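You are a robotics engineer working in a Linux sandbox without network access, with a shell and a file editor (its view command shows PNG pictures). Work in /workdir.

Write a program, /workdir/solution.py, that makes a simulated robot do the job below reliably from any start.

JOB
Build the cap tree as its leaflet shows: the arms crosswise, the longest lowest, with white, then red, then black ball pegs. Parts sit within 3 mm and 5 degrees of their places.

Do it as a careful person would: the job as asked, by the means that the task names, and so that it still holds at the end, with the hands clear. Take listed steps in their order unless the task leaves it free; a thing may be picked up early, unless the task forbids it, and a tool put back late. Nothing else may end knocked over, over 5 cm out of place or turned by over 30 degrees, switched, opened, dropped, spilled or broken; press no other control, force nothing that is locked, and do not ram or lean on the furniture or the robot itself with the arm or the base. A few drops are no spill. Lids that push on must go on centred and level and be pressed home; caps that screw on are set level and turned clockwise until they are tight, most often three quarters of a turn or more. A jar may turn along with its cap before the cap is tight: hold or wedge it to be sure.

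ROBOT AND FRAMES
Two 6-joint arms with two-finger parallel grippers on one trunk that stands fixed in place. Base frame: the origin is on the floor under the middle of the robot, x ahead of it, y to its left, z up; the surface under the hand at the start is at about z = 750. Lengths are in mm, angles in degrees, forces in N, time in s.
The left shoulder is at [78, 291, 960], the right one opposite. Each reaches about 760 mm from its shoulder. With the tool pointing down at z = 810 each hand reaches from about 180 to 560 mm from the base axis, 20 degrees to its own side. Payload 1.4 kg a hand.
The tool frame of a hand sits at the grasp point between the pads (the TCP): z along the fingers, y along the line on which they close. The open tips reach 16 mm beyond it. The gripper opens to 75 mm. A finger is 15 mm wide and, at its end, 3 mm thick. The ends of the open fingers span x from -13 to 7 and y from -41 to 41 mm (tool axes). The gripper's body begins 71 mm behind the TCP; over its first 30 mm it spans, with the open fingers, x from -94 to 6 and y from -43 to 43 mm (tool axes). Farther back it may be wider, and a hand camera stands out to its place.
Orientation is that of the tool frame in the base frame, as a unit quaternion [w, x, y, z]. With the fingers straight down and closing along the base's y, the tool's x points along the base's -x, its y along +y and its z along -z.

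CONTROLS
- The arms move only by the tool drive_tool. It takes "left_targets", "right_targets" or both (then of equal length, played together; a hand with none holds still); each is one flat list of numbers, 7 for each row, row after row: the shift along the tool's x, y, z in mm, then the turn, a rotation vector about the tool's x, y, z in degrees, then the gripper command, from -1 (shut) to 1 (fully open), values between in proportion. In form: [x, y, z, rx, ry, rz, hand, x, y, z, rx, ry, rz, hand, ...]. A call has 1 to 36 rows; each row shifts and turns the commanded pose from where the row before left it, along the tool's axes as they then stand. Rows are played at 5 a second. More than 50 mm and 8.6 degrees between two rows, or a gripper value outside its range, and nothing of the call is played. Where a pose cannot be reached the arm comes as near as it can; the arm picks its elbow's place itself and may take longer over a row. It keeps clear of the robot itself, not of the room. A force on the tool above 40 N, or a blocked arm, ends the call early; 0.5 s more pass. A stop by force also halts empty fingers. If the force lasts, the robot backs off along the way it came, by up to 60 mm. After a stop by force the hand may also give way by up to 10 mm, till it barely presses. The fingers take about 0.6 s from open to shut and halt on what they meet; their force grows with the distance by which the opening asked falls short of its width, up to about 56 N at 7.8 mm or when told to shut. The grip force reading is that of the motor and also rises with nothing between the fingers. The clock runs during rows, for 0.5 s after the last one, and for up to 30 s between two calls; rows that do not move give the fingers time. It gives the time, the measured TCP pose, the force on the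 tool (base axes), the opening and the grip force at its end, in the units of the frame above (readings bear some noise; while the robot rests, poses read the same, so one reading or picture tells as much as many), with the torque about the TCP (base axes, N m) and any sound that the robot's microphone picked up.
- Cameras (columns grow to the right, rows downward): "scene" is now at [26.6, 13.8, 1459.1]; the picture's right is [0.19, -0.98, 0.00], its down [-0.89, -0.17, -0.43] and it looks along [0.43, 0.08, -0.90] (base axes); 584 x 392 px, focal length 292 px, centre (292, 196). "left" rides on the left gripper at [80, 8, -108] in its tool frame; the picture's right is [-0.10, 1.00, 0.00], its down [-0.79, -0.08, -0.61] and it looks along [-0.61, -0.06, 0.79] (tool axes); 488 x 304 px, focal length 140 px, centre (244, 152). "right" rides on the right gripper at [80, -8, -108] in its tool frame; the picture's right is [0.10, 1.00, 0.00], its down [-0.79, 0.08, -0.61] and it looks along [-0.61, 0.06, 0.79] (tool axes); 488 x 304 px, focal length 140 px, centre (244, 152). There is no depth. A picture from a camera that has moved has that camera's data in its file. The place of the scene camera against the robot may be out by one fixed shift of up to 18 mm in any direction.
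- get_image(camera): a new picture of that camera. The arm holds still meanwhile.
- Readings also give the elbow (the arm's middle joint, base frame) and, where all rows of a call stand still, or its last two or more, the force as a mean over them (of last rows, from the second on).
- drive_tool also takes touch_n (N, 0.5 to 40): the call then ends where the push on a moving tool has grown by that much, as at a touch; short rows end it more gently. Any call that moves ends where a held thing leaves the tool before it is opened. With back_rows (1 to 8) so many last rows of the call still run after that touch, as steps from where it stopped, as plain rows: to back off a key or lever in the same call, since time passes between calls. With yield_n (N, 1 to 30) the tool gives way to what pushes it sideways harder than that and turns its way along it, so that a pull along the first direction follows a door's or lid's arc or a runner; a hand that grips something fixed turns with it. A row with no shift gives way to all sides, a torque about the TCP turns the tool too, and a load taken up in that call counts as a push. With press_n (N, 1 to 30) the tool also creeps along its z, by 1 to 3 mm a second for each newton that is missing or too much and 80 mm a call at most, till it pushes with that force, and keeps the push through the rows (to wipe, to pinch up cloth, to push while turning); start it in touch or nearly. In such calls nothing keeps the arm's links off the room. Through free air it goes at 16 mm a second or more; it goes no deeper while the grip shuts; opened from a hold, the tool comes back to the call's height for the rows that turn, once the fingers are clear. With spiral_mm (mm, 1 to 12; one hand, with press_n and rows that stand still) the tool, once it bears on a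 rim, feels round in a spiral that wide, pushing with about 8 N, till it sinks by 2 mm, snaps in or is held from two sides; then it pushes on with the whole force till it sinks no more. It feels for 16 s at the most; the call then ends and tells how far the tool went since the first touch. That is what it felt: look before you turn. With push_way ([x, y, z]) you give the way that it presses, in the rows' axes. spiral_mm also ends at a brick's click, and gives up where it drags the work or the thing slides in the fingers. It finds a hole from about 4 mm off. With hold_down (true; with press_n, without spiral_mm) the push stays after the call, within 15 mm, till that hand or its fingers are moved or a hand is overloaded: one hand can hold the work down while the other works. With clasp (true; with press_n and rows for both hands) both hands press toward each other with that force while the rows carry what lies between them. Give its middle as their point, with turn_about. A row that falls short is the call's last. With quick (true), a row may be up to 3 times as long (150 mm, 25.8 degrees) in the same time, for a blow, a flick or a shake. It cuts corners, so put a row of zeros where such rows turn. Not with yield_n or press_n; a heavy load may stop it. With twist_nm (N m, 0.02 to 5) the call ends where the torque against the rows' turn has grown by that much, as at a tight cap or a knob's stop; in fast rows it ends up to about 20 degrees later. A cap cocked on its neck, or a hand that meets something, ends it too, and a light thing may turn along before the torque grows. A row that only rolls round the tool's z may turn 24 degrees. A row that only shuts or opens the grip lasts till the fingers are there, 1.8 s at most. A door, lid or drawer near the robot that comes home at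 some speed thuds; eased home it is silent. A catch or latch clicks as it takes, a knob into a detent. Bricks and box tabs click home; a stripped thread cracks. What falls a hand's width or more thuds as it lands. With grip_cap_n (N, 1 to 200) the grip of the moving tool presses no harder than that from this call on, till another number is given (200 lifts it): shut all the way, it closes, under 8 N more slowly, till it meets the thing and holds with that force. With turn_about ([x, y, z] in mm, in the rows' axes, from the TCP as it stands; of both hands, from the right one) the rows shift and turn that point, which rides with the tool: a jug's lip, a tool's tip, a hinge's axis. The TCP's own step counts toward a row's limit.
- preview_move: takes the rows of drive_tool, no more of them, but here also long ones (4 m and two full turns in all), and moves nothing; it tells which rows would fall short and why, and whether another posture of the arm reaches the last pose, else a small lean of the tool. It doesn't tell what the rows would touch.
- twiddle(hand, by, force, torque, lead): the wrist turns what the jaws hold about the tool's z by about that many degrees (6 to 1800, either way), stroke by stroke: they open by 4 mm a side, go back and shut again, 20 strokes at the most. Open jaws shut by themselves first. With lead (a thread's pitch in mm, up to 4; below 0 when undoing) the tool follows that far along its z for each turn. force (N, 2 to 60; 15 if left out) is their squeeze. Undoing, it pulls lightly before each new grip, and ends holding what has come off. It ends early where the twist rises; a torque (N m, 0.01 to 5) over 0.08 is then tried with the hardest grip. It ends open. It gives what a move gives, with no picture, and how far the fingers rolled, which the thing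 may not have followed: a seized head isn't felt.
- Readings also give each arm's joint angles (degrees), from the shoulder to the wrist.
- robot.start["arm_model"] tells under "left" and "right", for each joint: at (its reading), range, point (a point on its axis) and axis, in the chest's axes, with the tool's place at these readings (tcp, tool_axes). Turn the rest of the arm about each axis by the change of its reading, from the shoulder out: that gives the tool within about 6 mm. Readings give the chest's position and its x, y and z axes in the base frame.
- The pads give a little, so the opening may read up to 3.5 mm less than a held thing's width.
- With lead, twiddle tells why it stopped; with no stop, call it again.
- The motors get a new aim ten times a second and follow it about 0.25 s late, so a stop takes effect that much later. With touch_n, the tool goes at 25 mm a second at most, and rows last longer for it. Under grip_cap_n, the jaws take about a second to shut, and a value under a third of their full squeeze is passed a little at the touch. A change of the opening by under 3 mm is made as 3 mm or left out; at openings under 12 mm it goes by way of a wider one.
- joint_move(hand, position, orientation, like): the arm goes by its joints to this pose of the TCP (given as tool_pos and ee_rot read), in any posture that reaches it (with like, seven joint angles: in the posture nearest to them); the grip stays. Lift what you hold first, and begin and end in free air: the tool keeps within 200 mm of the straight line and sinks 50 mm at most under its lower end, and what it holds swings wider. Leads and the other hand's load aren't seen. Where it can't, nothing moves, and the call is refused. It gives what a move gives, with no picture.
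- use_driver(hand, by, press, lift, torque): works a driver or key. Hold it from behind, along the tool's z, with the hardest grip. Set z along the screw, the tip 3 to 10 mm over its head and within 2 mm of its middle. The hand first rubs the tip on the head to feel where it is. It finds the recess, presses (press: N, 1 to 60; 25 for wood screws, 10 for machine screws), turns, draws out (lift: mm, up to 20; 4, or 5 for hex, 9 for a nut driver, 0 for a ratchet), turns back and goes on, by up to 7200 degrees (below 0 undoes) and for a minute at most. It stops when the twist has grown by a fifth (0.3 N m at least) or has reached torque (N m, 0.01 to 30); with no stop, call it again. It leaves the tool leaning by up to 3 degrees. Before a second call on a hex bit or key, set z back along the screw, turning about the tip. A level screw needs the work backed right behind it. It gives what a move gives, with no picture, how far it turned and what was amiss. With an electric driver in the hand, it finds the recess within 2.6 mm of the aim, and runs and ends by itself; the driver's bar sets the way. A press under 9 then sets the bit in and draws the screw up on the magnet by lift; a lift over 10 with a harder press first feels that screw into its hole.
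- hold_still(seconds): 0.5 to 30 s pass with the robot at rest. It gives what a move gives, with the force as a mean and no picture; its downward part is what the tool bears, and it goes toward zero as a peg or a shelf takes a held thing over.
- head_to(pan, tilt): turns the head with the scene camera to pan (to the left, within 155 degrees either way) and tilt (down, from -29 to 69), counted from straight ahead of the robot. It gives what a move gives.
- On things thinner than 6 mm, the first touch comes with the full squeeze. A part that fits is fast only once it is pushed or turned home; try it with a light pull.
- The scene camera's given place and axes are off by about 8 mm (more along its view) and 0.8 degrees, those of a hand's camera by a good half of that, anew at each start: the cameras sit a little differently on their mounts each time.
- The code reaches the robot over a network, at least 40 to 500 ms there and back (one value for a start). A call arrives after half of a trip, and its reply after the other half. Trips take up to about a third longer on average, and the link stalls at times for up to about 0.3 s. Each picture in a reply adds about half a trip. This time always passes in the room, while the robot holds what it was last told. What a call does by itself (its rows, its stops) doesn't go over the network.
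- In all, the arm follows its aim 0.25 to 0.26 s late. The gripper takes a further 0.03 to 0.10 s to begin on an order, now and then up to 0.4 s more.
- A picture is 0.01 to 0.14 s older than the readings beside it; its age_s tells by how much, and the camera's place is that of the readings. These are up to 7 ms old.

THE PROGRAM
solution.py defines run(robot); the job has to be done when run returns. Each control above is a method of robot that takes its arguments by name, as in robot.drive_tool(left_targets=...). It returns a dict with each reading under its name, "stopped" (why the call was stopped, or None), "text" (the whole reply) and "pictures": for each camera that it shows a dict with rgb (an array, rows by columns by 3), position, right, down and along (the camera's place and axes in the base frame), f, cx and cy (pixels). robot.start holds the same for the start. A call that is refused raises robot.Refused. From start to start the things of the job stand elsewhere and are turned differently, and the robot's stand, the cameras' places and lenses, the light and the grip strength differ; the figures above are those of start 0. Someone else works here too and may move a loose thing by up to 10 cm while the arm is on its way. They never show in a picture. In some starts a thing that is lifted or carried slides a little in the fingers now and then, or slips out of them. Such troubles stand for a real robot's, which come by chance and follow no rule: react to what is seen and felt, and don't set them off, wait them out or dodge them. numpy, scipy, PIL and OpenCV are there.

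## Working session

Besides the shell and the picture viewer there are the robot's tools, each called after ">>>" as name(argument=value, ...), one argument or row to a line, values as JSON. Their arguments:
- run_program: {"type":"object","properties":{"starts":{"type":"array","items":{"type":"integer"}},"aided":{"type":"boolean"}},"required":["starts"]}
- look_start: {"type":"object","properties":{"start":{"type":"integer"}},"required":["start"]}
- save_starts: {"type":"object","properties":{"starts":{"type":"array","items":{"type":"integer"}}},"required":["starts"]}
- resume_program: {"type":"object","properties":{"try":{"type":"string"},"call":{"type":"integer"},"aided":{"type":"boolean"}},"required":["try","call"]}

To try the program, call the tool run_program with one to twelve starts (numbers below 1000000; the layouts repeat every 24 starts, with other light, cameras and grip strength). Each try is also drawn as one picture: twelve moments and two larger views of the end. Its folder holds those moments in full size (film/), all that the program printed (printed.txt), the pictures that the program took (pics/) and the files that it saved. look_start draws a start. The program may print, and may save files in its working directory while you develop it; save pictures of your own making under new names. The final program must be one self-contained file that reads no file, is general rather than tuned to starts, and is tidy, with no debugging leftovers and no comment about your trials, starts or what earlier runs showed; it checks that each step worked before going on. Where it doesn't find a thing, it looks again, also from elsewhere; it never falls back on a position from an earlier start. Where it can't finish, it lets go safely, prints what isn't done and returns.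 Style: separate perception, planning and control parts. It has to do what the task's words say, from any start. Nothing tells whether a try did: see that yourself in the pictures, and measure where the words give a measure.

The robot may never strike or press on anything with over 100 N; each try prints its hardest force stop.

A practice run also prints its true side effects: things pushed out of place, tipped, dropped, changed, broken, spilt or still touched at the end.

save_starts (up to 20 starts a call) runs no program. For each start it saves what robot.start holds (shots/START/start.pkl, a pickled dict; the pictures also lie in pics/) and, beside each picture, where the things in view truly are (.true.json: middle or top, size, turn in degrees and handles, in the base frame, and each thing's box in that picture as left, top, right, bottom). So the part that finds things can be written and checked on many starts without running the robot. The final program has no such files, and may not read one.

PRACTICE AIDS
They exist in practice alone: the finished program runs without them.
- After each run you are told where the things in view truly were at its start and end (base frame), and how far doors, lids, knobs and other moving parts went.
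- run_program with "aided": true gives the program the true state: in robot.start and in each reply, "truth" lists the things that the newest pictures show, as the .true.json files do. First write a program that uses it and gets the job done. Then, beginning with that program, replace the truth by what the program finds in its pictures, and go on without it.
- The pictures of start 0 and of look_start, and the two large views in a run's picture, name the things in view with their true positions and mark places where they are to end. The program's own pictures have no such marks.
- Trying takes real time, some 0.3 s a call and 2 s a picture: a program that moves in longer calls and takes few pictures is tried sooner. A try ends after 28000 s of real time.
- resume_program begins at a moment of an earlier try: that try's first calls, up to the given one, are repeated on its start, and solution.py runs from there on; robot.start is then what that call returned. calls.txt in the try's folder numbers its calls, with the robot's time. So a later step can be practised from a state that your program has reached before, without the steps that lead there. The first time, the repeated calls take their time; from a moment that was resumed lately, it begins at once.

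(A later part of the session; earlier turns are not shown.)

```bash
cd /workdir && awk '/MOVE/{f=1} f' runs/031_start103/log.txt | cut -c1-250 | head -170
```

```text
MOVE long arm [510.  278.1 765. ] left cost 0.5 direct griptilt 29 op 51 z [ 50.   1. -87.] [ 44.  23. -87.]
play left 3 {} lag [-0.2  0.3 -0.3  0.  -0.1 -0.2] F [ 1.  -0.6  0.4] gap 51.90 False
play right 9 {} lag [ 1.   0.1  0.6  0.3 -0.2 -0.1] F [ 0.7  0.5 -0.9] gap 74.90 False
play left 13 {} lag [ 0.2 -1.2 -0.1 -0.1 -0.2  0.2] F [ 2.  -0.1  1.4] gap 51.90 False
look 9 left t114 reg 0.70 bb:85/96 la:70/93 ff:73/87 ma:91/92 sa:75/90 bb:87/93 bb:80/94
   recapture long arm here 26.4 0.69 best 26.7 0.70 c0.94 [ 0.3  0.1  0.1  0.  -0.2  0.1] False
   lengthwise 0 0.00
   confirm q0.70 c0.94 long arm [512.7 277.  765. ] tilt 0 err [-0.9 -1.4  0.   0.5  0.2]
play left 4 {} lag [-0.2 -0.1 -2.2  0.1  0.  -0.1] F [-0.7  0.1  0.2] gap 51.90 False
play left 1 {} lag [ 0.3  0.2 -2.1  0.3  0.1 -0.4] F [-0.1 -0.2  0.9] gap 51.90 False
look 10 left t117 reg 0.75 bb:85/36 la:82/93 ff:78/77 ma:95/92 sa:78/87 bb:87/95 bb:84/93
   recapture long arm here 31.7 0.81 best 33.5 0.83 c0.93 [ 3.3  0.2 -1.7  0.  -0.2  0.1] False
   lengthwise 0 0.00
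   confirm q0.82 c0.93 long arm [513.8 274.9 764.3] tilt 0 err [-0.3 -1.2 -0.7  0.5  0.4]
play left 3 {} lag [ 0.1  1.  -2.9  0.2 -0.  -0.3] F [-3.2  0.4  3.6] gap 51.90 False
play left 1 {} lag [-0.5  1.1 -3.2  0.2 -0.2  0. ] F [-2.2 -0.9  5.8] gap 51.90 False
play left 1 {} lag [-1.2  1.1 -3.5  0.3 -0.3  0.3] F [-3.1 -1.5  6. ] gap 51.90 False
play left 3 {} lag [-2.2  1.5 -3.6  0.2  0.4 -0.1] F [-2.7 -0.6  5. ] gap 33.50 False
   askew long arm [-0.   0.  -0.1]
play left 3 {} lag [ 1.6  0.8  2.6  0.2 -0.5  0. ] F [-0.5  0.5 -2.2] gap 33.50 False
look 11 left t133 reg 0.75 bb:87/40 ff:78/77 ma:93/91 sa:72/87 bb:82/94 bb:83/94
   recapture long arm here 26.9 0.83 best 26.9 0.83 c0.84 [ 0.3 -1.1 -0.2 -0.2  0.5 -0. ] False
   lengthwise 1 0.04
   held long arm [511.1 274.9 782.7] tilt 0 err [ 0.3 -1.3 -0.3  0.4 -0.1]
   local long arm [  0.  -89.9   0.1]
play left 16 {} lag [ 1.7  1.3  0.5  0.2 -0.3  0.3] F [-1.9  2.2 -1.5] gap 33.50 False
look 12 left t141 reg 0.78 bb:77/81 ff:79/82 ma:88/58 sa:89/70 bb:81/93 bb:87/84 tt:80/92 rp:88/88 bp:78/61
   recapture long arm here 30.2 0.91 best 30.2 0.91 c0.83 [ 0.1  0.2 -0.2  0.  -0.   0. ] False
   lengthwise 2 0.05
   in hand q0.91 c0.83 [ 0.   0.2 -0.2  0.  -0.   0. ] False
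   watch long arm off [-0.9  1.5 75.1  0.4  0.4 -0.3] bt 0.0 true 0 relerr [ 2.1  3.5 -1.9  1.7 -0.4]
   recapture foot here 8.8 0.79 best 9.9 0.80 c0.82 [-0.9 -1.4 -0.4 -0.   0.1  0. ] False
play left 4 {} lag [ 0.7  0.5  0.  -0.1 -0.8  0.2] F [ 1.4 -1.5 -1.5] gap 33.50 False
look 13 left t144 reg 0.77 bb:80/81 ff:75/89 ma:89/52 sa:89/69 bb:81/96 bb:85/85 tt:79/93 rp:83/88 bp:86/43
   recapture long arm here 28.5 0.87 best 28.7 0.87 c0.81 [-0.   0.1  0.  -0.  -0.3  0. ] False
   lengthwise 0 0.00
   in hand q0.87 c0.81 [ 0.   0.1 -0.  -0.  -0.2  0. ] False
   watch long arm off [ 1.3 -1.  42.4  0.5  0.5  0.1] bt 0.0 true 0 relerr [ 2.4  2.  -1.6  2.1 -0.4]
play left 1 {} lag [ 1.4  0.8  1.  -0.3 -0.5  0. ] F [ 2.1 -2.1 -0.6] gap 33.50 False
look 14 left t147 reg 0.80 bb:80/79 ff:72/88 ma:90/48 sa:89/68 bb:79/98 bb:84/85 tt:82/94 rp:82/88 bp:86/44
   recapture long arm here 28.6 0.87 best 29.2 0.88 c0.84 [ 0.2  0.3 -0.1  0.3  0.1  0. ] False
   lengthwise 1 0.03
   in hand q0.87 c0.84 [ 0.1  0.2 -0.1  0.3  0.1  0. ] False
   watch long arm off [ 0.1  0.4 34.3  0.1 -0.3  0.4] bt 0.0 true 0 relerr [ 3.1  1.4 -1.7  2.4  0.3]
play left 1 {} lag [-0.   0.2  0.5  0.1 -0.3 -0.1] F [-3.4  2.4 -1.5] gap 33.50 False
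play left 1 {} lag [ 0.6  0.2  1.8  0.  -0.3  0. ] F [ 2.2 -1.3 -0.4] gap 33.50 False
play left 1 {} lag [-0.1  0.9  1.   0.2 -0.1  0.1] F [-1.3  0.4 -1.4] gap 33.50 False
play left 1 {} lag [ 0.5  0.   1.1  0.  -0.2  0.3] F [ 1.  -1.  -1.2] gap 33.50 False
   ready long arm off [-0.5  0.9 34.9  0.1  0.  -0.1] bt 0.0 true 0 relerr [ 3.4  1.9 -2.1  1.9  0.1]
play left 4 {} lag [ 0.6  0.2 -2.1 -0.1 -0.3  0. ] F [ 0.6 -1.4  6.4] gap 33.50 False
   probe long arm off [-0.2 -0.1 29.2  0.1  0.1  0.3] bt 0.0 true 0 relerr [ 3.8  1.8 -2.8  2.3 -0.8]
look 15 left t156 reg 0.79 bb:78/78 ff:73/90 ma:91/47 sa:90/66 bb:78/95 bb:82/86 tt:90/94 rp:81/87 bp:89/36
   recapture long arm here 29.1 0.89 best 29.4 0.89 c0.85 [ 0.3  0.4 -0.2 -0.1 -0.1  0.1] False
   lengthwise 1 0.06
   in hand q0.89 c0.85 [ 0.2  0.3 -0.2 -0.  -0.1  0.1] False
   watch long arm off [-1.  -1.4 30.4  0.1  0.1  0.3] bt 0.0 true 0 relerr [ 3.1  0.6 -1.6  2.3 -0.8]
play left 10 {} lag [-0.3  0.1 -2.3 -0.1  0.1  0. ] F [ 2.5 -2.4  5.5] gap 33.50 False
   wiggle
   probe long arm off [ 0.7 -1.3 30.4  0.1 -0.3  0.2] bt 0.0 true 0 relerr [ 3.7  0.7 -1.6  2.2  0.3]
look 16 left t165 reg 0.82 bb:78/79 ff:74/88 ma:90/46 sa:89/67 bb:80/95 bb:84/86 tt:83/94 rp:81/89 bp:90/45
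   recapture long arm here 28.9 0.88 best 29.1 0.88 c0.86 [ 0.4  0.3 -0.2  0.2  0.1  0. ] False
   lengthwise 1 0.03
   in hand q0.88 c0.86 [ 0.3  0.3 -0.2  0.3  0.1  0. ] False
   watch long arm off [-0.2 -1.9 30.4  0.1 -0.3  0.2] bt 0.0 true 0 relerr [ 2.8  0.1 -1.6  2.2  0.3]
MISS long arm 0 0 0
   rim long arm off [-0.2 -1.9 30.4  0.1 -0.3  0.2] bt 0.0 true 0 relerr [ 2.8  0.1 -1.6  2.2  0.3]
play left 3 {} lag [ 0.4 -0.   1.6 -0.3 -0.1  0.1] F [-1.1  0.6 -1. ] gap 33.50 False
play left 1 {} lag [ 0.4  0.9  1.5 -0.2 -0.3 -0.1] F [ 1.9 -1.6 -0.5] gap 33.50 False
play left 1 {} lag [ 1.6  0.2  1.2 -0.3 -0.5 -0.4] F [ 2.7 -2.1 -1.5] gap 33.50 False
play left 1 {} lag [ 1.6  0.7  0.8 -0.3 -0.6 -0.3] F [-1.1  1.6 -0.5] gap 33.50 False
look 17 left t172 reg 0.83 bb:78/80 ff:75/88 ma:90/48 sa:90/69 bb:82/98 bb:85/86 tt:87/94 rp:82/86 bp:90/39
   recapture long arm here 29.9 0.89 best 30.0 0.89 c0.84 [ 0.3  0.3 -0.3 -0.   0.   0. ] False
   lengthwise 1 0.01
   in hand q0.89 c0.84 [ 0.2  0.3 -0.2  0.1  0.   0. ] False
   watch long arm off [-1.1 -1.  36.2  0.   0.1 -0.1] bt 0.0 true 0 relerr [ 1.9 -0.  -0.8  1.9  0.1]
play left 1 {} lag [ 0.9  1.1  0.5  0.  -0.5 -0.3] F [ 0.5  0.5 -0.8] gap 33.50 False
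play left 1 {} lag [ 1.2  1.4  1.3 -0.2 -0.3 -0.2] F [ 1.8 -2.  -0.1] gap 33.50 False
play left 1 {} lag [ 1.   1.   2.1 -0.1 -0.1 -0. ] F [ 1.5 -0.9 -1.1] gap 33.50 False
play left 1 {} lag [ 0.2  1.2 -0.2 -0.1 -0.1  0. ] F [-1.4  1.1 -1.9] gap 33.50 False
   ready long arm off [ 0.7 -0.1 37.4 -0.1  0.  -0.1] bt 0.0 true 0 relerr [ 2.7 -0.1 -0.6  1.9  0.1]
play left 5 {} lag [-2.   1.3  0.5  0.2  0.5  0.1] F [ 1.2 -2.3 -0.2] gap 33.50 False
   probe long arm off [ 2.5  0.1 25.4 -0.3 -0.7 -0.1] bt 0.0 true 0 relerr [ 2.4  0.2 -0.6  1.9  0.7]
look 18 left t183 reg 0.82 bb:81/80 ff:75/92 ma:89/42 sa:90/68 bb:78/95 bb:84/86 tt:85/94 rp:76/88 bp:89/39
   recapture long arm here 29.8 0.90 best 29.9 0.90 c0.84 [ 0.2  0.3 -0.2 -0.  -0.1  0.1] False
   lengthwise 1 0.02
   in hand q0.90 c0.84 [ 0.2  0.3 -0.2 -0.  -0.1  0.1] False
   watch long arm off [ 2.4 -0.4 25.4 -0.3 -0.6  0. ] bt 0.0 true 0 relerr [ 2.3 -0.3 -0.6  2.   0.7]
play left 3 {} lag [-3.6  2.6 -0.6  0.4  1.  -0.1] F [ 2.1 -1.9  0.3] gap 33.50 False
   lower 18.35 19.34
play left 3 {} lag [-5.4  3.9 -2.   0.9  1.5 -0.3] F [ 1.8 -0.5  0.7] gap 33.50 False
   lower 12.34 13.82
play left 3 {} lag [-7.   5.1 -3.   1.   1.7 -0.8] F [ 0.8 -0.2  1. ] gap 33.50 False
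   lower 6.82 7.87
play left 3 {} lag [-8.7  5.8 -5.2  1.5  2.5 -1.2] F [ 2.4 -3.3  4.8] gap 33.50 False
   lower 0.87 3.05
play left 2 {} lag [-10.5   5.8  -3.8   1.5   3.   -1.2] F [-0.2  0.4  1.8] gap 33.50 False
   lower -0.50 -1.85
play left 1 {} lag [-10.6   5.7  -1.5   1.6   2.7  -1. ] F [-0.4  1.2 -1.6] gap 33.50 False
play left 2 {} lag [-0.9  0.4 -0.4  0.1  0.3 -0.3] F [-1.1 -0.1  1.3] gap 33.50 False
play left 3 {} lag [-0.3  1.8 -0.2 -0.2  0.1  1.2] F [-2.5  2.9 -1.7] gap 33.50 False
look 19 left t213 reg 0.78 bb:81/72 ff:73/90 ma:91/43 sa:89/64 bb:79/97 bb:85/85 rp:79/89
play left 1 {} lag [-0.4  0.6 -0.1 -0.  -0.   0.2] F [ 0.1  0.  -0.2] gap 33.50 False
play left 3 {} lag [-0.4  0.2 -0.3  0.1  0.3 -1.2] F [ 2.9 -4.5  2.2] gap 33.50 False
look 20 left t223 reg 0.81 bb:77/76 ff:69/93 ma:89/39 sa:90/65 bb:80/96 bb:84/87 tt:87/95 rp:78/89
   FEEL play 2.19 [ 3.7  1.4 -1.6 -0.1 -0.3  1. ] true [-61.0, 27.0]
play left 1 {} lag [-0.5  0.3  0.2  0.   0.2 -0.3] F [-0.9  1.7 -0.8] gap 33.50 False
play left 2 {} lag [-0.3  1.   0.3  0.2 -0.   0.2] F [-2.   1.5 -1. ] gap 33.50 False
   down long arm off [ 3.9  0.5 -1.8 -0.2 -0.3 -0.2] bt 0.1 true 0 relerr [ 3.8  0.5 -1.8 -0.2  0.3]
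play left 3 {} lag [-0.7  0.6  0.1  0.3 -0.   0.2] F [-0.5  0.1  0.4] gap 51.50 False
play left 6 {} lag [ 0.3 -0.3  1.9  0.2 -0.4  0.3] F [-0.7  1.1 -0.6] gap 51.50 False
look 21 left t235 reg 0.80 bb:82/78 la:91/93 ff:74/94 ma:90/55 sa:89/67 bb:79/96 bb:86/85 tt:80/94 rp:74/91 bp:84/55
   recapture long arm here 50.1 0.93 best 50.0 0.93 c0.93 [ 0.9  0.4 -0.5  0.3  0.3 -0. ] False
   lengthwise -2 0.04
   after long arm off [ 3.7  1.2 -2.3  1.2  0.5 -0.1] bt 0.1 true 0 relerr [ 3.7  1.  -2.3 -0.1  1.2]
TROUBLE the long arm does not sit right
PLAN la 1.0 bb 0.2 wp 2.5 wp 0.0 ma 0.7 bb 5.5 rp 1.8 rp 0.7 sa 6.5 tt 1.2 bp 0.6 bp 3.2
MOVE long arm [486.2  54.5 853.4] right cost 1.0 direct griptilt 35 op 51 z [ 49.  30. -82.] [ 50.  28. -82.]
play right 3 {} lag [ 1.   0.1 -0.1  0.3 -0.2 -0.1] F [-0.5  0.7 -0.8] gap 51.90 False
play left 18 {} lag [ 1.1  1.3  0.5 -0.2 -0.1 -0.2] F [2.1 1.  0.3] gap 51.50 False
play right 26 {} lag [ 1.6  0.2 -0.1  0.3 -0.   0.1] F [-1.8 -1.5  0.1] gap 51.90 False
look 22 right t253 reg 0.84 bb:85/72 la:90/97 ff:76/92 ma:91/41 sa:90/67 bb:79/93 bb:87/87 rp:74/88
   recapture long arm here 32.3 0.90 best 32.3 0.91 c0.98 [ 0.6  0.5  0.   0.  -0.   0. ] False
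   lengthwise -2 0.03
   confirm q0.91 c0.98 long arm [485.8  54.7 853.6] tilt 1 err [ 1.3  0.7 -1.4  0.4  1.3]
play right 2 {} lag [ 0.5 -0.   0.4  0.1 -0.3 -0. ] F [-3.4 -2.3 -0.6] gap 51.90 False
play right 1 {} lag [ 1.2 -0.3  2.1 -0.  -0.1 -0.1] F [1.9 2.  0.2] gap 51.90 False
play right 1 {} lag [-0.1 -0.8  0.1 -0.1  0.1  0.1] F [-2.2 -1.4 -0.1] gap 51.90 False
look 23 right t257 reg 0.83 bb:87/70 la:91/92 ff:71/91 ma:91/45 sa:90/65 bb:81/93 bb:86/87 rp:70/89
   recapture long arm here 32.7 0.92 best 32.6 0.92 c0.93 [0.7 0.5 0.  0.1 0.  0. ] False
   lengthwise -2 0.01
   confirm q0.91 c0.92 long arm [485.9  54.8 853.7] tilt 1 err [ 1.4  0.9 -1.3  0.4  1.3]
play right 2 {} lag [ 0.7 -0.9  0.8 -0.1  0.1 -0. ] F [-1.5 -1.7 -0.5] gap 51.90 False
play right 1 {} lag [ 0.6 -0.6  0.8 -0.1  0.2  0.2] F [-2.3 -2.  -0.3] gap 51.90 False
play right 3 {} lag [ 0.3 -1.1  0.2 -0.2  0.3  0. ] F [-1.2 -0.3  1.2] gap 33.50 False
   askew long arm [ 0.  0. -0.]
play right 5 {} lag [ 1.6  0.5  3.8  0.3 -0.3 -0. ] F [-0.7  0.7 -1.4] gap 33.50 False
look 24 right t268 reg 0.85 bb:88/74 ff:76/84 ma:92/35 sa:89/70 bb:80/99 bb:90/88 rp:85/92
   recapture long arm here 28.3 0.91 best 28.3 0.90 c0.97 [ 0.5  0.2  0.3 -0.5 -0.4  0. ] False
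   lengthwise 0 0.00
   held long arm [484.2  53.6 889.5] tilt 0 err [ 1.7  1.8 -0.5  0.5 -0.1]
   local long arm [ -0.  -89.7   0.3]
play right 4 {} lag [ 3.  -0.5  3.   0.2 -0.5 -0.1] F [-2.6 -1.8 -2.6] gap 33.50 False
look 25 right t273 reg 0.85 bb:86/75 ff:65/88 ma:91/54 sa:82/74 bb:83/95 bb:92/86
   recapture long arm here 27.4 0.89 best 27.5 0.89 c0.94 [-0.   0.1  0.1 -0.4 -0.2  0.1] False
   lengthwise 1 0.05
   in hand q0.89 c0.94 [-0.   0.1  0.1 -0.4 -0.2  0.1] False
   watch long arm off [-2.4 -1.  74.3 -0.1  0.5 -0.1] bt 0.1 true 0 relerr [ 2.6  3.  -1.7 -0.1 -0.8]
   recapture foot here 3.2 0.66 best 5.9 0.72 c0.90 [ 0.6  2.9  0.1  0.  -0.  -0. ] False
play right 4 {} lag [ 1.7  1.7  3.5  0.3 -0.4 -0.2] F [ 1.5  0.9 -0.1] gap 33.50 False
play right 1 {} lag [ 1.6  1.5  3.5  0.3 -0.3 -0.5] F [ 1.6  2.1 -0.2] gap 33.50 False
look 26 right t278 reg 0.85 bb:86/72 ff:73/86 ma:92/39 sa:86/72 bb:82/99 bb:91/87
   recapture long arm here 28.0 0.90 best 28.0 0.90 c0.94 [ 0.  -0.   0.  -0.3 -0.2 -0. ] False
   lengthwise 1 0.05
   in hand q0.90 c0.94 [ 0.  -0.   0.  -0.3 -0.2 -0. ] False
   watch long arm off [ 0.2 -1.4 42.7 -0.   0.1  0.5] bt 0.2 true 0 relerr [ 4.1  1.6 -1.3 -0.5 -1.1]
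play right 1 {} lag [ 2.4  1.8  2.1  0.2 -0.5 -0.4] F [-3.4 -4.  -1. ] gap 33.50 False
play right 1 {} lag [ 2.6  0.9  1.9  0.2 -0.6 -0.4] F [ 0.8  0.8 -0.7] gap 33.50 False
play right 1 {} lag [ 2.9  1.   2.7  0.3 -0.8 -0.3] F [ 0.   0.4 -1.1] gap 33.50 False
look 27 right t284 reg 0.87 bb:87/73 ff:81/86 ma:91/36 sa:90/70 bb:84/99 bb:89/88 rp:83/95
   recapture long arm here 27.9 0.90 best 27.9 0.90 c0.93 [ 0.1 -0.   0.1 -0.6 -0.3 -0. ] False
   lengthwise 1 0.03
   in hand q0.90 c0.93 [ 0.1 -0.   0.1 -0.5 -0.3 -0. ] False
   watch long arm off [-1.2  0.7 35.  -0.1  0.2 -0.1] bt 0.2 true 0 relerr [ 3.7  1.7 -2.  -0.1 -1. ]
play right 1 {} lag [ 3.6  1.   3.8  0.1 -0.7 -0.2] F [ 2.9  2.5 -0.8] gap 33.50 False
play right 1 {} lag [ 2.7 -0.2  1.8  0.1 -0.4 -0.1] F [-1.2 -1.6 -0.4] gap 33.50 False
play right 1 {} lag [ 3.4  0.   3.3  0.3 -0.4  0.1] F [ 2.2  1.6 -0.7] gap 33.50 False
play right 1 {} lag [ 4.1  0.6  4.   0.4 -0.4 -0.2] F [-0.2 -0.6 -1.6] gap 33.50 False
   ready long arm off [-0.7 -0.6 34.4 -0.1  0.1  0.3] bt 0.2 true 0 relerr [ 5.2  1.5 -0.6 -0.7 -1. ]
play right 4 {} lag [ 2.   0.9  0.2  0.1 -0.1 -0.4] F [-0.5  0.4  2.1] gap 33.50 False
play right 2 {} lag [-0.3 -1.1 -1.8 -0.4  0.5 -0.3] F [2.2 1.7 0.8] gap 33.50 False
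```

```bash
cd /workdir && sed -n 1,345p src/h_plans.py
```

```text
# =============================================================================
# Planning: the tree, and how each part gets to its place
# =============================================================================

LEVELS = [("long arm", "white peg", "block"), ("medium arm", "red peg", "block"), ("short arm", "black peg", "top")]
PART_NAMES = ["foot"] + [name for arm, peg, cap in LEVELS for name in (arm, cap, peg, peg)]
# For each kind: its width in the grip, the turns about its axis that leave it the same, how deep
# it goes into its seat, and the tool's tilt against it that shows the hand's camera both.
WIDTH = {"foot": TIMBER, "arm": TIMBER, "block": TIMBER, "top": 47.4, "peg": 37.4}
SYMMETRY = {"foot": 1, "arm": 2, "block": 4, "top": 4, "peg": 24}
DEPTH = {"arm": TENON_LENGTH, "block": TENON_LENGTH - ARM_THICK, "top": TENON_LENGTH - ARM_THICK, "peg": PIN_LENGTH}
BEST_TILT = {"foot": 33, "arm": 20, "block": 33, "top": 33, "peg": 28}
JAW_ROOM, STANDOFF, LIFT, HOVER, PUSH_GAP = 18.0, 55.0, 25.0, 14.0, 8.0
DETOUR_COST, BLIND_COST, HOPELESS = 3.0, 4.0, 40.0
# A foot that stands farther ahead than this is drawn nearer and turned a little, if that saves so much cost.
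FAR_FOOT, FOOT_SHIFT, FOOT_TURN, FOOT_GAIN = 450.0, 40.0, 23.0, 6.0


def turns(count):
    return poses(spin(2, np.arange(count) * 360 / count), 0)


def aloft(T):
    return T[2, 3] > BOARD_Z + 75


def lift_from(T):
    """How far a part at this pose must rise to be free."""
    return TENON_LENGTH + 8 if aloft(T) else LIFT


class Grips:
    """Tool poses in a part's frame. `hold` is the cost of each as a hold, `seat` its cost for seating the part.

    Seating wants the jaws square to a part's faces, and a camera that sees past the part to the tree below.
    The open hand comes and goes along its fingers and upward, or if `steep` a short way straight up.
    """

    def __init__(self, body, G, hold, opening, steep=False):
        self.poses, self.hold, self.opening, self.steep = G, hold, opening, steep
        askew = np.degrees(np.arccos(np.clip(G[:, 2, :3] @ tool_axes(0, BEST_TILT[body.kind])[2], -1, 1)))
        self.seat = (askew / 25) ** 2
        if body.kind == "peg":
            self.seat = (askew / 17) ** 2 + (np.maximum(askew - 30, 0) / 6) ** 2
        if body.kind in ("block", "arm"):
            self.seat += HOPELESS * (np.abs(G[:, :2, 1]).max(1) < np.cos(np.radians(7)))
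        if body.kind == "arm":
            eyes = place_points(G, CAMERA_PLACE[None])[:, 0]
            hidden = [body.shape.blocks(eyes, np.array([0, y, -110.0]), -3) for y in (-130, -95, 95, 130)]
            self.seat += (np.maximum(np.abs(G[:, 0, 3]) - 55, 0) / 12) ** 2 + BLIND_COST * np.mean(hidden, 0) ** 2

    def retreat(self, tools, T):
        """The step back from the part at pose T, for tool poses (..., 4, 4)."""
        way = Z - (0 if self.steep else 2) * tools[..., :3, 2]
        return way / norm(way, axis=-1, keepdims=True) * STANDOFF * (0.6 if self.steep or aloft(T) else 1)

    @classmethod
    def sift(cls, name, grips, opening, steep=False):
        """Those of the (pose, cost) grips in which only the pads touch the part."""
        body = Body(name, np.eye(4))
        G, hold = np.array([grip for grip, _ in grips]), np.array([cost for _, cost in grips])
        spheres = gripper_spheres(opening - JAW_ROOM)
        room = body.shape.distance(place_points(G, spheres[:, :3])) - spheres[:, 3]
        fits = (room.min(1) > -1) & (room[:, spheres[:, 2] < -60].min(1) > 6)
        return cls(body, G[fits], hold[fits], opening, steep)


def present_grip(body, grips):
    """The grip in which a body is held, once it was taken with one of these."""
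    return Grips(body, inv(body.local)[None], np.zeros(1), grips.opening, grips.steep)


def arm_grip(tilt, x, height, lean=0):
    """Across an arm, `x` from its middle, with the lowest fingertip at that height over its underside."""
    R = rot(lean * X) @ tool_axes(0, tilt)
    reach = (TIMBER + JAW_ROOM) / 2
    tips = np.array(list(product((FINGER_BACK, FINGER[0, 2]), (reach, -reach), FINGER[:1, 0])))
    z = height - (tips @ R.T)[:, 2].min()
    return pose(R, [x, np.tan(np.radians(lean)) * (ARM_THICK / 2 - z), z])


def plain_grips(name):
    """Grips with the jaws square to a part's faces, or across its ball."""
    kind, grips = name.split()[-1], []
    if kind == "arm":
        for tilt, x, height in product(range(-20, 51, 5), (0, -25, 25, -50, 50), (2.5, 5)):
            grips.append((arm_grip(tilt, x, height), (x / 30) ** 2 + (height - 2.5) / 2))
    else:
        heights = {"foot": (72, 62), "block": (50, 38), "top": (52,), "peg": (42,)}[kind]
        leans = {"top": (0, -20, 20), "peg": (0, -15, 15, -30, 30)}.get(kind, (0,))
        headings = range(0, 360 // SYMMETRY[kind], 15 if kind == "top" else 90)
        for heading, tilt, lean, z, back in product(headings, range(-60, 111, 10), leans, heights, (0, 5)):
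            R = tool_axes(heading, tilt) @ rot(lean * X)
            grips.append((pose(R, z * Z + R @ [1.5, 0, -back]), back / 10 + (heights[0] - z) / 40 + (lean / 40) ** 2))
    return Grips.sift(name, grips, WIDTH[kind] + JAW_ROOM)


def rough_block_grips():
    """Grips a little askew, for fetching a block that no plain grip reaches."""
    grips = []
    for roll, lean, tilt, z, back in product((0, -10, 10, -20, 20), (0, -12, 12, -24, 24), range(-130, 131, 10),
                                             (26, 40, 56), (2, 8)):
        if abs(roll) + abs(lean) < 35 and abs(tilt) >= 50:
            R = rot(roll * Z) @ rot(lean * X) @ tool_axes(0, tilt)
            grips.append((pose(R, z * Z + R @ [1.5, 0, -back]), (roll / 16) ** 2 + (lean / 18) ** 2 + back / 16))
    return Grips.sift("block", grips, TIMBER + JAW_ROOM + 12)


def rough_arm_grips(name):
    """Grips far from the middle or leaning sideways, for fetching an arm that no plain grip reaches."""
    offsets = [end * x for end in (1, -1) for x in np.arange(ARM_LENGTH[name] / 2 - 12, 5, -9)]
    grips = [(arm_grip(tilt, x, 2.5 - abs(lean) / 10, lean), (x / 80) ** 2 + (lean / 8) ** 2)
             for tilt, x, lean in product(range(-30, 51, 5), offsets, (0, 9, -9))]
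    return Grips.sift(name, grips, TIMBER + JAW_ROOM, steep=True)


def pushing_grips(name):
    """Poses of the shut fingers, flat side on, just behind an arm's end."""
    tips = np.array([[FINGER_BACK, 0, FINGER[0, 0]], [FINGER[0, 2], 0, FINGER[0, 0]]])
    grips, hold = [], []
    for heading, tilt, lean in product((90, -90), range(-30, 46, 5), (0, 10, 20)):
        R = rot(lean * Y) @ tool_axes(heading, tilt)
        ends = tips @ R.T
        tip = np.array([-ARM_LENGTH[name] / 2 - PUSH_GAP - 5 - lean / 5, 0, 3.5 + np.ptp(ends[:, 2]) / 2])
        grips.append(pose(R, tip - ends.mean(0)))
        hold.append(lean / 20)
    return Grips(Body(name, np.eye(4)), np.array(grips), np.array(hold), 0.0)


GRIPS = {name: plain_grips(name) for name in PART_NAMES}
ROUGH_GRIPS = {"block": rough_block_grips(), **{name: rough_arm_grips(name) for name in ARM_LENGTH}}


class Place:
    """Where a part can be set: at pose `local` on a support, `depth` mm deep, or on the ground.

    A place of the tree has the foot as its support, and may be borne by the part at another place.
    """

    def __init__(self, name, support, local, depth=0.0, bearer=None):
        self.name, self.support, self.local, self.depth = name, support, local, depth
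        self.bearer, self.part = bearer, None

    @property
    def T(self):
        return self.support.T @ self.local

    @property
    def base(self):
        """The body that takes the part."""
        return self.bearer.part if self.bearer else self.support

    @property
    def seat(self):
        """The place as its bearer truly stands, turned toward the plan's heading as far as the play allows."""
        if not self.bearer:
            return self.T
        off = self.bearer.offset(self.bearer.part, self.bearer.T)
        return twist(off, self.bearer.T[:3, 3]) @ self.T @ pose(rot(-np.clip(off[5], -1.5, 1.5) * Z))

    @property
    def mouth(self):
        """Where the part's underside is as it begins to go in."""
        return apply(self.seat, self.depth * Z)

    def tipped(self, dip):
        """The pose of the arm that bears this place, if the place is pressed down by `dip`."""
        T = self.base.T
        spoke = (self.seat[:3, 3] - T[:3, 3]) * [1, 1, 0]
        tilt = np.degrees(dip / (norm(spoke) - TIMBER / 2)) * np.cross(Z, unit(spoke))
        return twist(np.r_[0, 0, 0, tilt], T[:3, 3] + TIMBER / 2 * unit(spoke)) @ T

    def offset(self, body, T):
        """The twist from this place's pose T to the body, for the nearest of the body's equal poses."""
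        gaps = [gap_between(equal, body.T, T[:3, 3]) for equal in T @ turns(SYMMETRY[body.kind])]
        gap = min(gaps, key=lambda g: norm(g[3:]))
        if body.kind == "peg":
            gap[3:] = rotvec(turn_onto(T[:3, 2], body.axis))
        return gap


def tree_places(foot, heading):
    """The tree's places in the leaflet's order."""
    places, post = [], None

    def add(name, local, bearer):
        places.append(Place(name, foot, local, DEPTH[name.split()[-1]], bearer))
        return places[-1]

    for level, (arm, peg, cap) in enumerate(LEVELS):
        T = pose(rot((heading + 90 * level) * Z), (90 + 86 * level) * Z)
        crossbar = add(arm, T, post)
        post = add(cap, T @ pose(p=ARM_THICK * Z), post)
        for end in (1, -1):
            add(peg, T @ pose(p=[end * (ARM_LENGTH[arm] / 2 - HOLE_INSET), 0, ARM_THICK - PIN_LENGTH]), crossbar)
    return places


class Move:
    """One hand takes the body at `grip`, one of `grips`, and sets it at `place`, turned by `turn` (own frame).

    Without a turn, the hand pushes it there.
    """

    def __init__(self, cost, body=None, hand=None, grip=None, grips=None, place=None, turn=None):
        self.cost, self.body, self.hand, self.grip, self.grips = cost, body, hand, grip, grips
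        self.place, self.turn = place, turn


class Planner:
    """Chooses hands and grips for one body, among the other bodies as they stand."""

    def __init__(self, belief, space, bodies, body, grips=None):
        self.belief, self.space, self.body, self.others = belief, space, body, [b for b in bodies if b is not body]
        self.grips, self.turns = grips or GRIPS[body.name], turns(SYMMETRY[body.kind])
        self.rooms = {hand: Room(belief, space, self.others, hand, self.grips.opening) for hand in SIDE}
        rough = not grips and ROUGH_GRIPS.get(body.name)
        self.rough = rough and Planner(belief, space, bodies, body, rough)

    def access(self, hand, T, rise, wanted):
        """Cost (grip, turn) of having the hand on the body at pose T, for the `wanted` grips.

        It counts the joints' margin and the room around the hand (there, backed off, and risen),
        whether the hand's camera has the body in sight, and earlier trouble in such a posture.
        """
        cost = np.full((len(self.grips.poses), len(self.turns)), np.inf)
        at = (T @ self.turns)[None] @ self.grips.poses[wanted, None]
        stations = np.repeat(at[:, :, None], 3, 2)
        stations[:, :, 1, :3, 3] += self.grips.retreat(at, T)
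        stations[:, :, 2, 2, 3] += rise
        q = self.belief.joints_for(hand, stations)
        margin, least = joint_margin(q).min(-1), 1.2 if self.body.parent in SIDE else 3
        some = np.where(margin > least, (np.maximum(22 - margin, 0) / 12) ** 2, np.inf)
        reached = np.isfinite(some)
        if reached.any():
            room = self.rooms[hand]
            clear = room.clearance(q[reached].reshape(-1, 6)).reshape(-1, 3)
            some[reached] += (np.maximum(9 - clear.min(1), 0) / 4) ** 2 + np.clip(25 - clear[:, 1], 0, 25) / 30
            some[reached] += self.space.aversion(hand, at[reached])
            eyes = place_points(stations[reached][:, :2].reshape(-1, 4, 4), CAMERA_PLACE[None])[:, 0]
            some[reached] += 1.5 * room.cover(apply(T, self.body.shape.centre), eyes).reshape(-1, 2).sum(1)
        cost[wanted] = some
        return cost

    def take(self, hand, T=None, wanted=slice(None)):
        if T is None and self.body.parent in SIDE:
            return np.where((np.arange(len(self.turns)) == 0) & (hand == self.body.parent), 0, np.inf)[None]
        T = self.body.T if T is None else T
        return self.access(hand, T, lift_from(T), wanted)

    def least_take(self, T=None):
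        """The cost of the easiest way to take the body, with a rough grip if need be."""
        cost = min((self.take(hand, T).min(1) + self.grips.hold).min() for hand in SIDE)
        return min(cost, 1 + self.rough.least_take(T)) if self.rough and cost > 3 else cost

    def put(self, hand, place, wanted=slice(None)):
        """Like `take`, for setting the body down; with the grips' own costs."""
        skin = apply(place.T, self.body.shape.skin)
        own = self.grips.hold + self.grips.seat * (place.depth > 0) + 2 * max(18 - TRUNK.distance(skin).min(), 0)
        loose = [b for b in self.others if b.parent is None and b.kind not in ("board", "foot")]
        if any(norm(b.centre - place.T[:3, 3]) < 250 and b.distance(skin).min() < 3 for b in loose):
            own = own + HOPELESS
        return self.access(hand, place.T, place.depth + HOVER, wanted) + own[:, None]

    def _join(self, hand, take, put, place):
        """The cheapest move for these costs at both ends."""
        total = take.min(1) + put.min(1)
        j = total.argmin()
        first, last = self.turns[take[j].argmin()], self.turns[put[j].argmin()]
        return Move(total[j], self.body, hand, first @ self.grips.poses[j], self.grips, place, last @ inv(first))

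    def direct(self, place):
        """The cheapest way to bring the body to the place in one grip."""
        takes = {hand: self.take(hand) for hand in SIDE}
        return cheapest(self._join(hand, take, self.put(hand, place, take.min(1) < HOPELESS), place)
                        for hand, take in takes.items())

    def stops(self):
        """Free places where the body can wait: holes of the rack, then spots on the board and the table."""
        body, room, rng = self.body, self.rooms["left"], np.random.default_rng(0)
        board, lying = room.board, BLOBS[body.kind][3]
        if body.kind == "peg":
            holes = [Place(body.name, board, pose(p=[x, y, 10]), PIN_LENGTH) for x, y in RACK_HOLES]
            yield from (hole for hole in holes if room.distance(apply(hole.T, [body.shape.centre]))[0] > 32)
        here = inv(board.T) @ body.T
        for k in range(4000):
            heading, spot = rng.integers(24) * 15, rng.uniform([-140, -480], [120, 400])
            if body.kind == "arm" and k % 3 == 0:
                heading = np.degrees(np.arctan2(here[1, 0], here[0, 0])) + rng.normal(0, 8)
                spot = rng.normal(here[:2, 3], 70)
            R = rot(heading * Z) @ rot(lying * (body.kind == "peg" or rng.random() < 0.4) * Y)
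            shadow = (body.shape.skin - body.shape.centre) @ R.T + [*spot, 0]
            outside = board.shape.distance(at_level(shadow[:, :2], 4.0))
            on_board = (outside < -3).mean() > (0.8 if body.kind == "arm" else 0.999)
            on_rack = (board.shape.distance(at_level(shadow[:, :2], 22.0)) < 13).any()
            if not on_rack and (on_board or outside.min() > 10) and shadow[:, 0].min() > -170:
                middle = (shadow - body.shape.skin @ R.T)[0, :2]
                height = 8 * on_board - (np.vstack(body.shape.hulls) @ R.T)[:, 2].min()
                place = Place(body.name, board, pose(R, [*middle, height]))
                if room.distance(apply(place.T, body.shape.skin)).min() > (16 if on_board else 45):
                    yield place

    def detour(self, place, limit, later, leeway=5.0):
        """The best move to a stop from which the body can reach the place, there as planner `later` finds it.

        Only grips within `leeway` of the least cost are tried, and the more stops the larger it is.
        """
        best = Move(limit)
        takes, puts = {hand: self.take(hand) for hand in SIDE}, {hand: later.put(hand, place) for hand in SIDE}
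        least = min(take.min() for take in takes.values()), min(put.min() for put in puts.values())
        for stop in islice(self.stops(), int(leeway * (8 if self.body.kind == "peg" else 32))):
            spare = min(best.cost - DETOUR_COST - sum(least), leeway)
            if spare < 0.7:
                break
            second = min((later.take(hand, stop.T, put.min(1) < least[1] + spare).min(1) + put.min(1)).min()
                         for hand, put in puts.items())
            if second < least[1] + spare:
                first = cheapest(self._join(hand, take, self.put(hand, stop, take.min(1) < least[0] + spare), stop)
                                 for hand, take in takes.items())
                first.cost += DETOUR_COST + second + 0.5 * (stop.depth == 0)
                best = cheapest([best, first])
        return best

    def fetch(self, place, limit, later=None):
        """Like `detour`. If that does badly: with rough grips, more widely, or to a stop that will do for now."""
        best = Move(limit)
        for leeway, then, extra in ((5, later or self, 0), (5, self, DETOUR_COST + 1), (15, later or self, 0)):
            for planner in filter(None, (self, self.rough)):
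                if best.cost > DETOUR_COST + (1 if planner is self and leeway == 5 else 6) + extra:
                    move = planner.detour(place, best.cost - extra, then, leeway)
                    move.cost += extra
                    best = cheapest([best, move]) if move.body else best
        return best

    def set_down(self):
        """The easiest move of a held body to any free spot on the ground, or to just above one."""
        spots, best = [stop for stop in islice(self.stops(), 200) if not stop.depth], Move(HOPELESS)
        for rise in (0, 5, 10, 18):
            move = cheapest(self.direct(Place(s.name, s.support, shifted(s.local, rise * Z))) for s in spots)
            move.cost += rise
            best = cheapest([best, move])
            if best.cost < rise + 6:
                break
        return best
```

```bash
cd /workdir && awk '/MOVE/{f=1} f' runs/031_start103/log.txt | cut -c1-200 | sed -n 171,260p | grep -v -E "recapture|lengthwise|in hand"
```

```text
   probe long arm off [ 2.5  2.3 28.   0.6 -0.7 -0.1] bt 0.2 true 0 relerr [ 3.3  2.2 -2.  -0.1 -0.1]
look 28 right t297 reg 0.86 bb:87/72 ff:81/83 ma:90/31 sa:89/70 bb:83/96 bb:88/87 rp:85/94
   watch long arm off [ 2.2  2.2 28.1  0.6 -0.7 -0. ] bt 0.1 true 0 relerr [ 3.   2.1 -1.9 -0.  -0.1]
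play right 4 {} lag [-2.8 -2.9 -1.3 -0.8  1.1 -0.2] F [ 4.2  2.9 -0.6] gap 33.50 False
   lower 21.13 21.24
play right 4 {} lag [-5.5 -4.7 -1.8 -1.   1.5  0. ] F [-0.8 -1.3 -3.6] gap 33.50 False
   lower 14.24 14.66
play right 4 {} lag [-8.7 -5.6 -4.1 -1.5  2.3  0.1] F [-1.  -1.3 -0.5] gap 33.50 False
   lower 7.66 9.94
play right 4 {} lag [-10.4  -8.   -6.3  -1.9   2.9   0. ] F [ 1.1  0.1 -1.2] gap 33.50 False
   lower 2.94 5.13
play right 3 {} lag [-12.3  -9.6  -7.5  -2.3   3.6   0.1] F [5.5 2.6 1. ] gap 33.50 False
   lower -0.50 0.63
play right 1 {} lag [-8.4 -6.7 -2.9 -1.7  2.8  0.1] F [ 4.   2.7 -3.8] gap 33.50 False
play right 2 {} lag [-0.3 -0.4  1.3 -0.4  0.5  0.1] F [ 2.4  1.4 -2.7] gap 33.50 False
play right 3 {} lag [-0.7 -0.2  1.1 -0.8 -0.3  2.4] F [-3.  -2.3 -3.7] gap 33.50 False
look 29 right t333 reg 0.78 bb:86/66 ff:73/82 ma:90/42 sa:90/66 bb:85/97 bb:85/89 rp:72/90
play right 2 {} lag [-0.2 -0.1  0.  -0.4  0.4  0.3] F [0.5 0.4 1.3] gap 33.50 False
play right 3 {} lag [ 0.1 -0.4  1.1 -0.1  0.2 -1. ] F [-2.6 -1.6 -1.3] gap 33.50 False
look 30 right t344 reg 0.83 bb:85/68 ff:72/83 ma:91/40 sa:89/65 bb:84/97 bb:85/87 rp:80/87
   FEEL play 2.18 [ 3.2  2.1 -0.4  0.7  0.2  0.1] true [-60.0, 28.0]
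play right 1 {} lag [-0.3 -0.5  0.5 -0.   0.2 -0. ] F [ 2.3  0.7 -1.2] gap 33.50 False
play right 2 {} lag [-0.8  0.6  1.   0.1  0.2  0.5] F [-1.9 -2.1 -1.8] gap 33.50 False
   down long arm off [ 4.   1.3 -1.4  0.6  0.1 -0.4] bt 0.1 true 0 relerr [ 3.9  1.3 -1.4  0.6  0.5]
play right 3 {} lag [0.4 0.6 1.9 0.2 0.2 0.2] F [ 1.2  0.9 -0.2] gap 51.50 False
play right 6 {} lag [ 0.5  0.1  2.4  0.1  0.4 -0. ] F [ 0.8  0.7 -0.4] gap 51.50 False
look 31 right t356 reg 0.84 bb:86/71 la:90/95 ff:80/90 ma:92/41 sa:90/70 bb:81/98 bb:87/87 tt:74/93 rp:76/89
   after long arm off [ 3.5  1.5 -1.9  0.1  0.  -0.2] bt 0.1 true 0 relerr [ 3.4  1.6 -1.9  0.8  0. ]
play right 22 {} lag [-0.4  1.6 -0.7  0.3 -0.2  0. ] F [ 1.3 -0.3  1.2] gap 51.50 False
look 32 scene t361 reg 0.74 bb:81/95 la:72/95 ff:66/93 ma:85/88 sa:79/88 bb:71/88 bb:84/85 tt:73/83 wp:71/97 wp:67/92 rp:56/90 rp:72/78 bp:83/58 bp:68/59
END long arm [ 0.4 -0.2 -0.4 -0.1 -0.1 -0.1] [ 0.4 -0.2 -0.4 -0.1 -0.1 -0.1]
TRUE yaw tilt 0 unmatched 0 foot -0.1
TRUE strict 0.0
```

```bash
cd /workdir && grep -n "class Shape" -A48 src/a_geometry.py | head -90; grep -n "def distance" -A14 src/g_room.py; grep -n "^TENON\|^TIMBER\|^SOCKET\|PIN_LENGTH *[,=]" src/a_geometry.py; cat ed.py; grep -n "def joint_margin" -A6 src/b_robot.py
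```

```text
145:class Shape:
146-    """A rigid shape of boxes, upright cylinders and balls, with the rims of its holes."""
147-
148-    def __init__(self, solids, rims=(), centre=None):
149-        self.solids, self.rims = list(solids), list(rims)
150-        low = np.min([c - h for _, c, h in solids], 0)
151-        high = np.max([c + h for _, c, h in solids], 0)
152-        self.centre = (low + high) / 2 if centre is None else np.array(centre, float)
153-        self.radius = norm(np.maximum(high - self.centre, self.centre - low))
154-        self.height = high[2]
155-        self.skin, self.normals = self._skin(max(7.0, self.radius / 14))
156-        self.hulls = [c + h * CORNERS[kind] for kind, c, h in solids]
157-
158-    def distance(self, points):
159-        """Signed distance of points (in the shape's frame) from the surface."""
160-        out = np.full(points.shape[:-1], np.inf)
161-        for kind, c, h in self.solids:
162-            p = points - c
163-            if kind == "ball":
164-                out = np.minimum(out, norm(p, axis=-1) - h[0])
165-                continue
166-            if kind == "box":
167-                q = np.abs(p) - h
168-            else:
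169-                q = np.stack([np.hypot(p[..., 0], p[..., 1]) - h[0], np.abs(p[..., 2]) - h[2]], -1)
170-            out = np.minimum(out, norm(np.maximum(q, 0), axis=-1) + np.minimum(q.max(-1), 0))
171-        return out
172-
173-    def blocks(self, points, eye, shrink=0.4):
174-        """Which of the straight lines from the points to the eye pass through the shape."""
175-        hit = np.zeros(len(points), bool)
176-        d = eye - points
177-        d = np.where(np.abs(d) < 1e-9, 1e-9, d)
178-        for kind, c, h in self.solids:
179-            o, h = points - c, h - shrink
180-            first, last = np.zeros(len(points)), np.ones(len(points))
181-            n = {"box": 0, "cylinder": 2, "ball": 3}[kind]
182-            if n < 3:
183-                a, b = (-h[n:] - o[:, n:]) / d[:, n:], (h[n:] - o[:, n:]) / d[:, n:]
184-                first = np.maximum(first, np.minimum(a, b).max(1))
185-                last = np.minimum(last, np.maximum(a, b).min(1))
186-            if n:
187-                dd, od = (d[:, :n] ** 2).sum(1), (d[:, :n] * o[:, :n]).sum(1)
188-                root = np.sqrt(np.maximum(od ** 2 - dd * ((o[:, :n] ** 2).sum(1) - h[0] ** 2), 0))
189-                first, last = np.maximum(first, (-od - root) / dd), np.minimum(last, (root - od) / dd)
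190-            hit |= first < last
191-        return hit
192-
193-    def outline(self, eye, step):
80:    def distance(self, points):
81-        """How far points are from all but the table and the board."""
82-        index = np.moveaxis((points - Space.CORNER) / Space.CELL, -1, 0)
83-        return map_coordinates(self.field, index, order=1, mode="nearest")
84-
85-    def gaps(self, points, radii):
86-        """Room around spheres. The flat ground may come closer, and overlaps count several times."""
87-        solid, ground = self.distance(points) - radii, points[..., 2] - TABLE_Z - radii
88-        low = ground < 50
89-        ground[low] = np.minimum(ground[low], self.board.distance(points[low]) - np.broadcast_to(radii, low.shape)[low])
90-        return np.minimum(np.minimum(solid, 3 * solid), np.minimum(ground + 6, 4 * ground))
91-
92-    def _off_the_trunk(self, q):
93-        """Room to the zone that the robot keeps free round its trunk, which goes by the joints' readings."""
94-        T, places, axes = forward(self.hand, q)
255:TIMBER, ARM_THICK, TENON, TENON_LENGTH, SOCKET = 33.8, 14.0, 15.8, 32.0, 17.0
256:PIN_LENGTH, HOLE_RADIUS, HOLE_INSET = 13.0, 5.5, 16.0
272:    peg=Shape([ball(18.95, 42), cylinder(10.5, PIN_LENGTH, 27), cylinder(4.2, 0, PIN_LENGTH)], centre=(0, 0, 42)),
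def sub(f,a,b):
    f=f if '/' in f or f=='dbg.py' else 'src/'+f
    s=open(f).read();assert s.count(a)==1,(f,a,s.count(a));open(f,'w').write(s.replace(a,b))
def cut(f,a,b,new):
    f=f if '/' in f or f=='dbg.py' else 'src/'+f
    s=open(f).read();i=s.index(a);j=s.index(b,i) if b else len(s);open(f,'w').write(s[:i]+new+s[j:])
43:def joint_margin(q):
44-    """Degrees left to the nearest joint limit or to the stretched elbow."""
45-    return np.minimum(np.minimum(q - JOINT_LOW, JOINT_HIGH - q).min(-1), (q[..., 2] - 24) / 2)
46-
47-
48-def inverse(hand, T):
49-    """Joint angles for tool poses (..., 4, 4); `joint_margin` is negative where there are none."""
```

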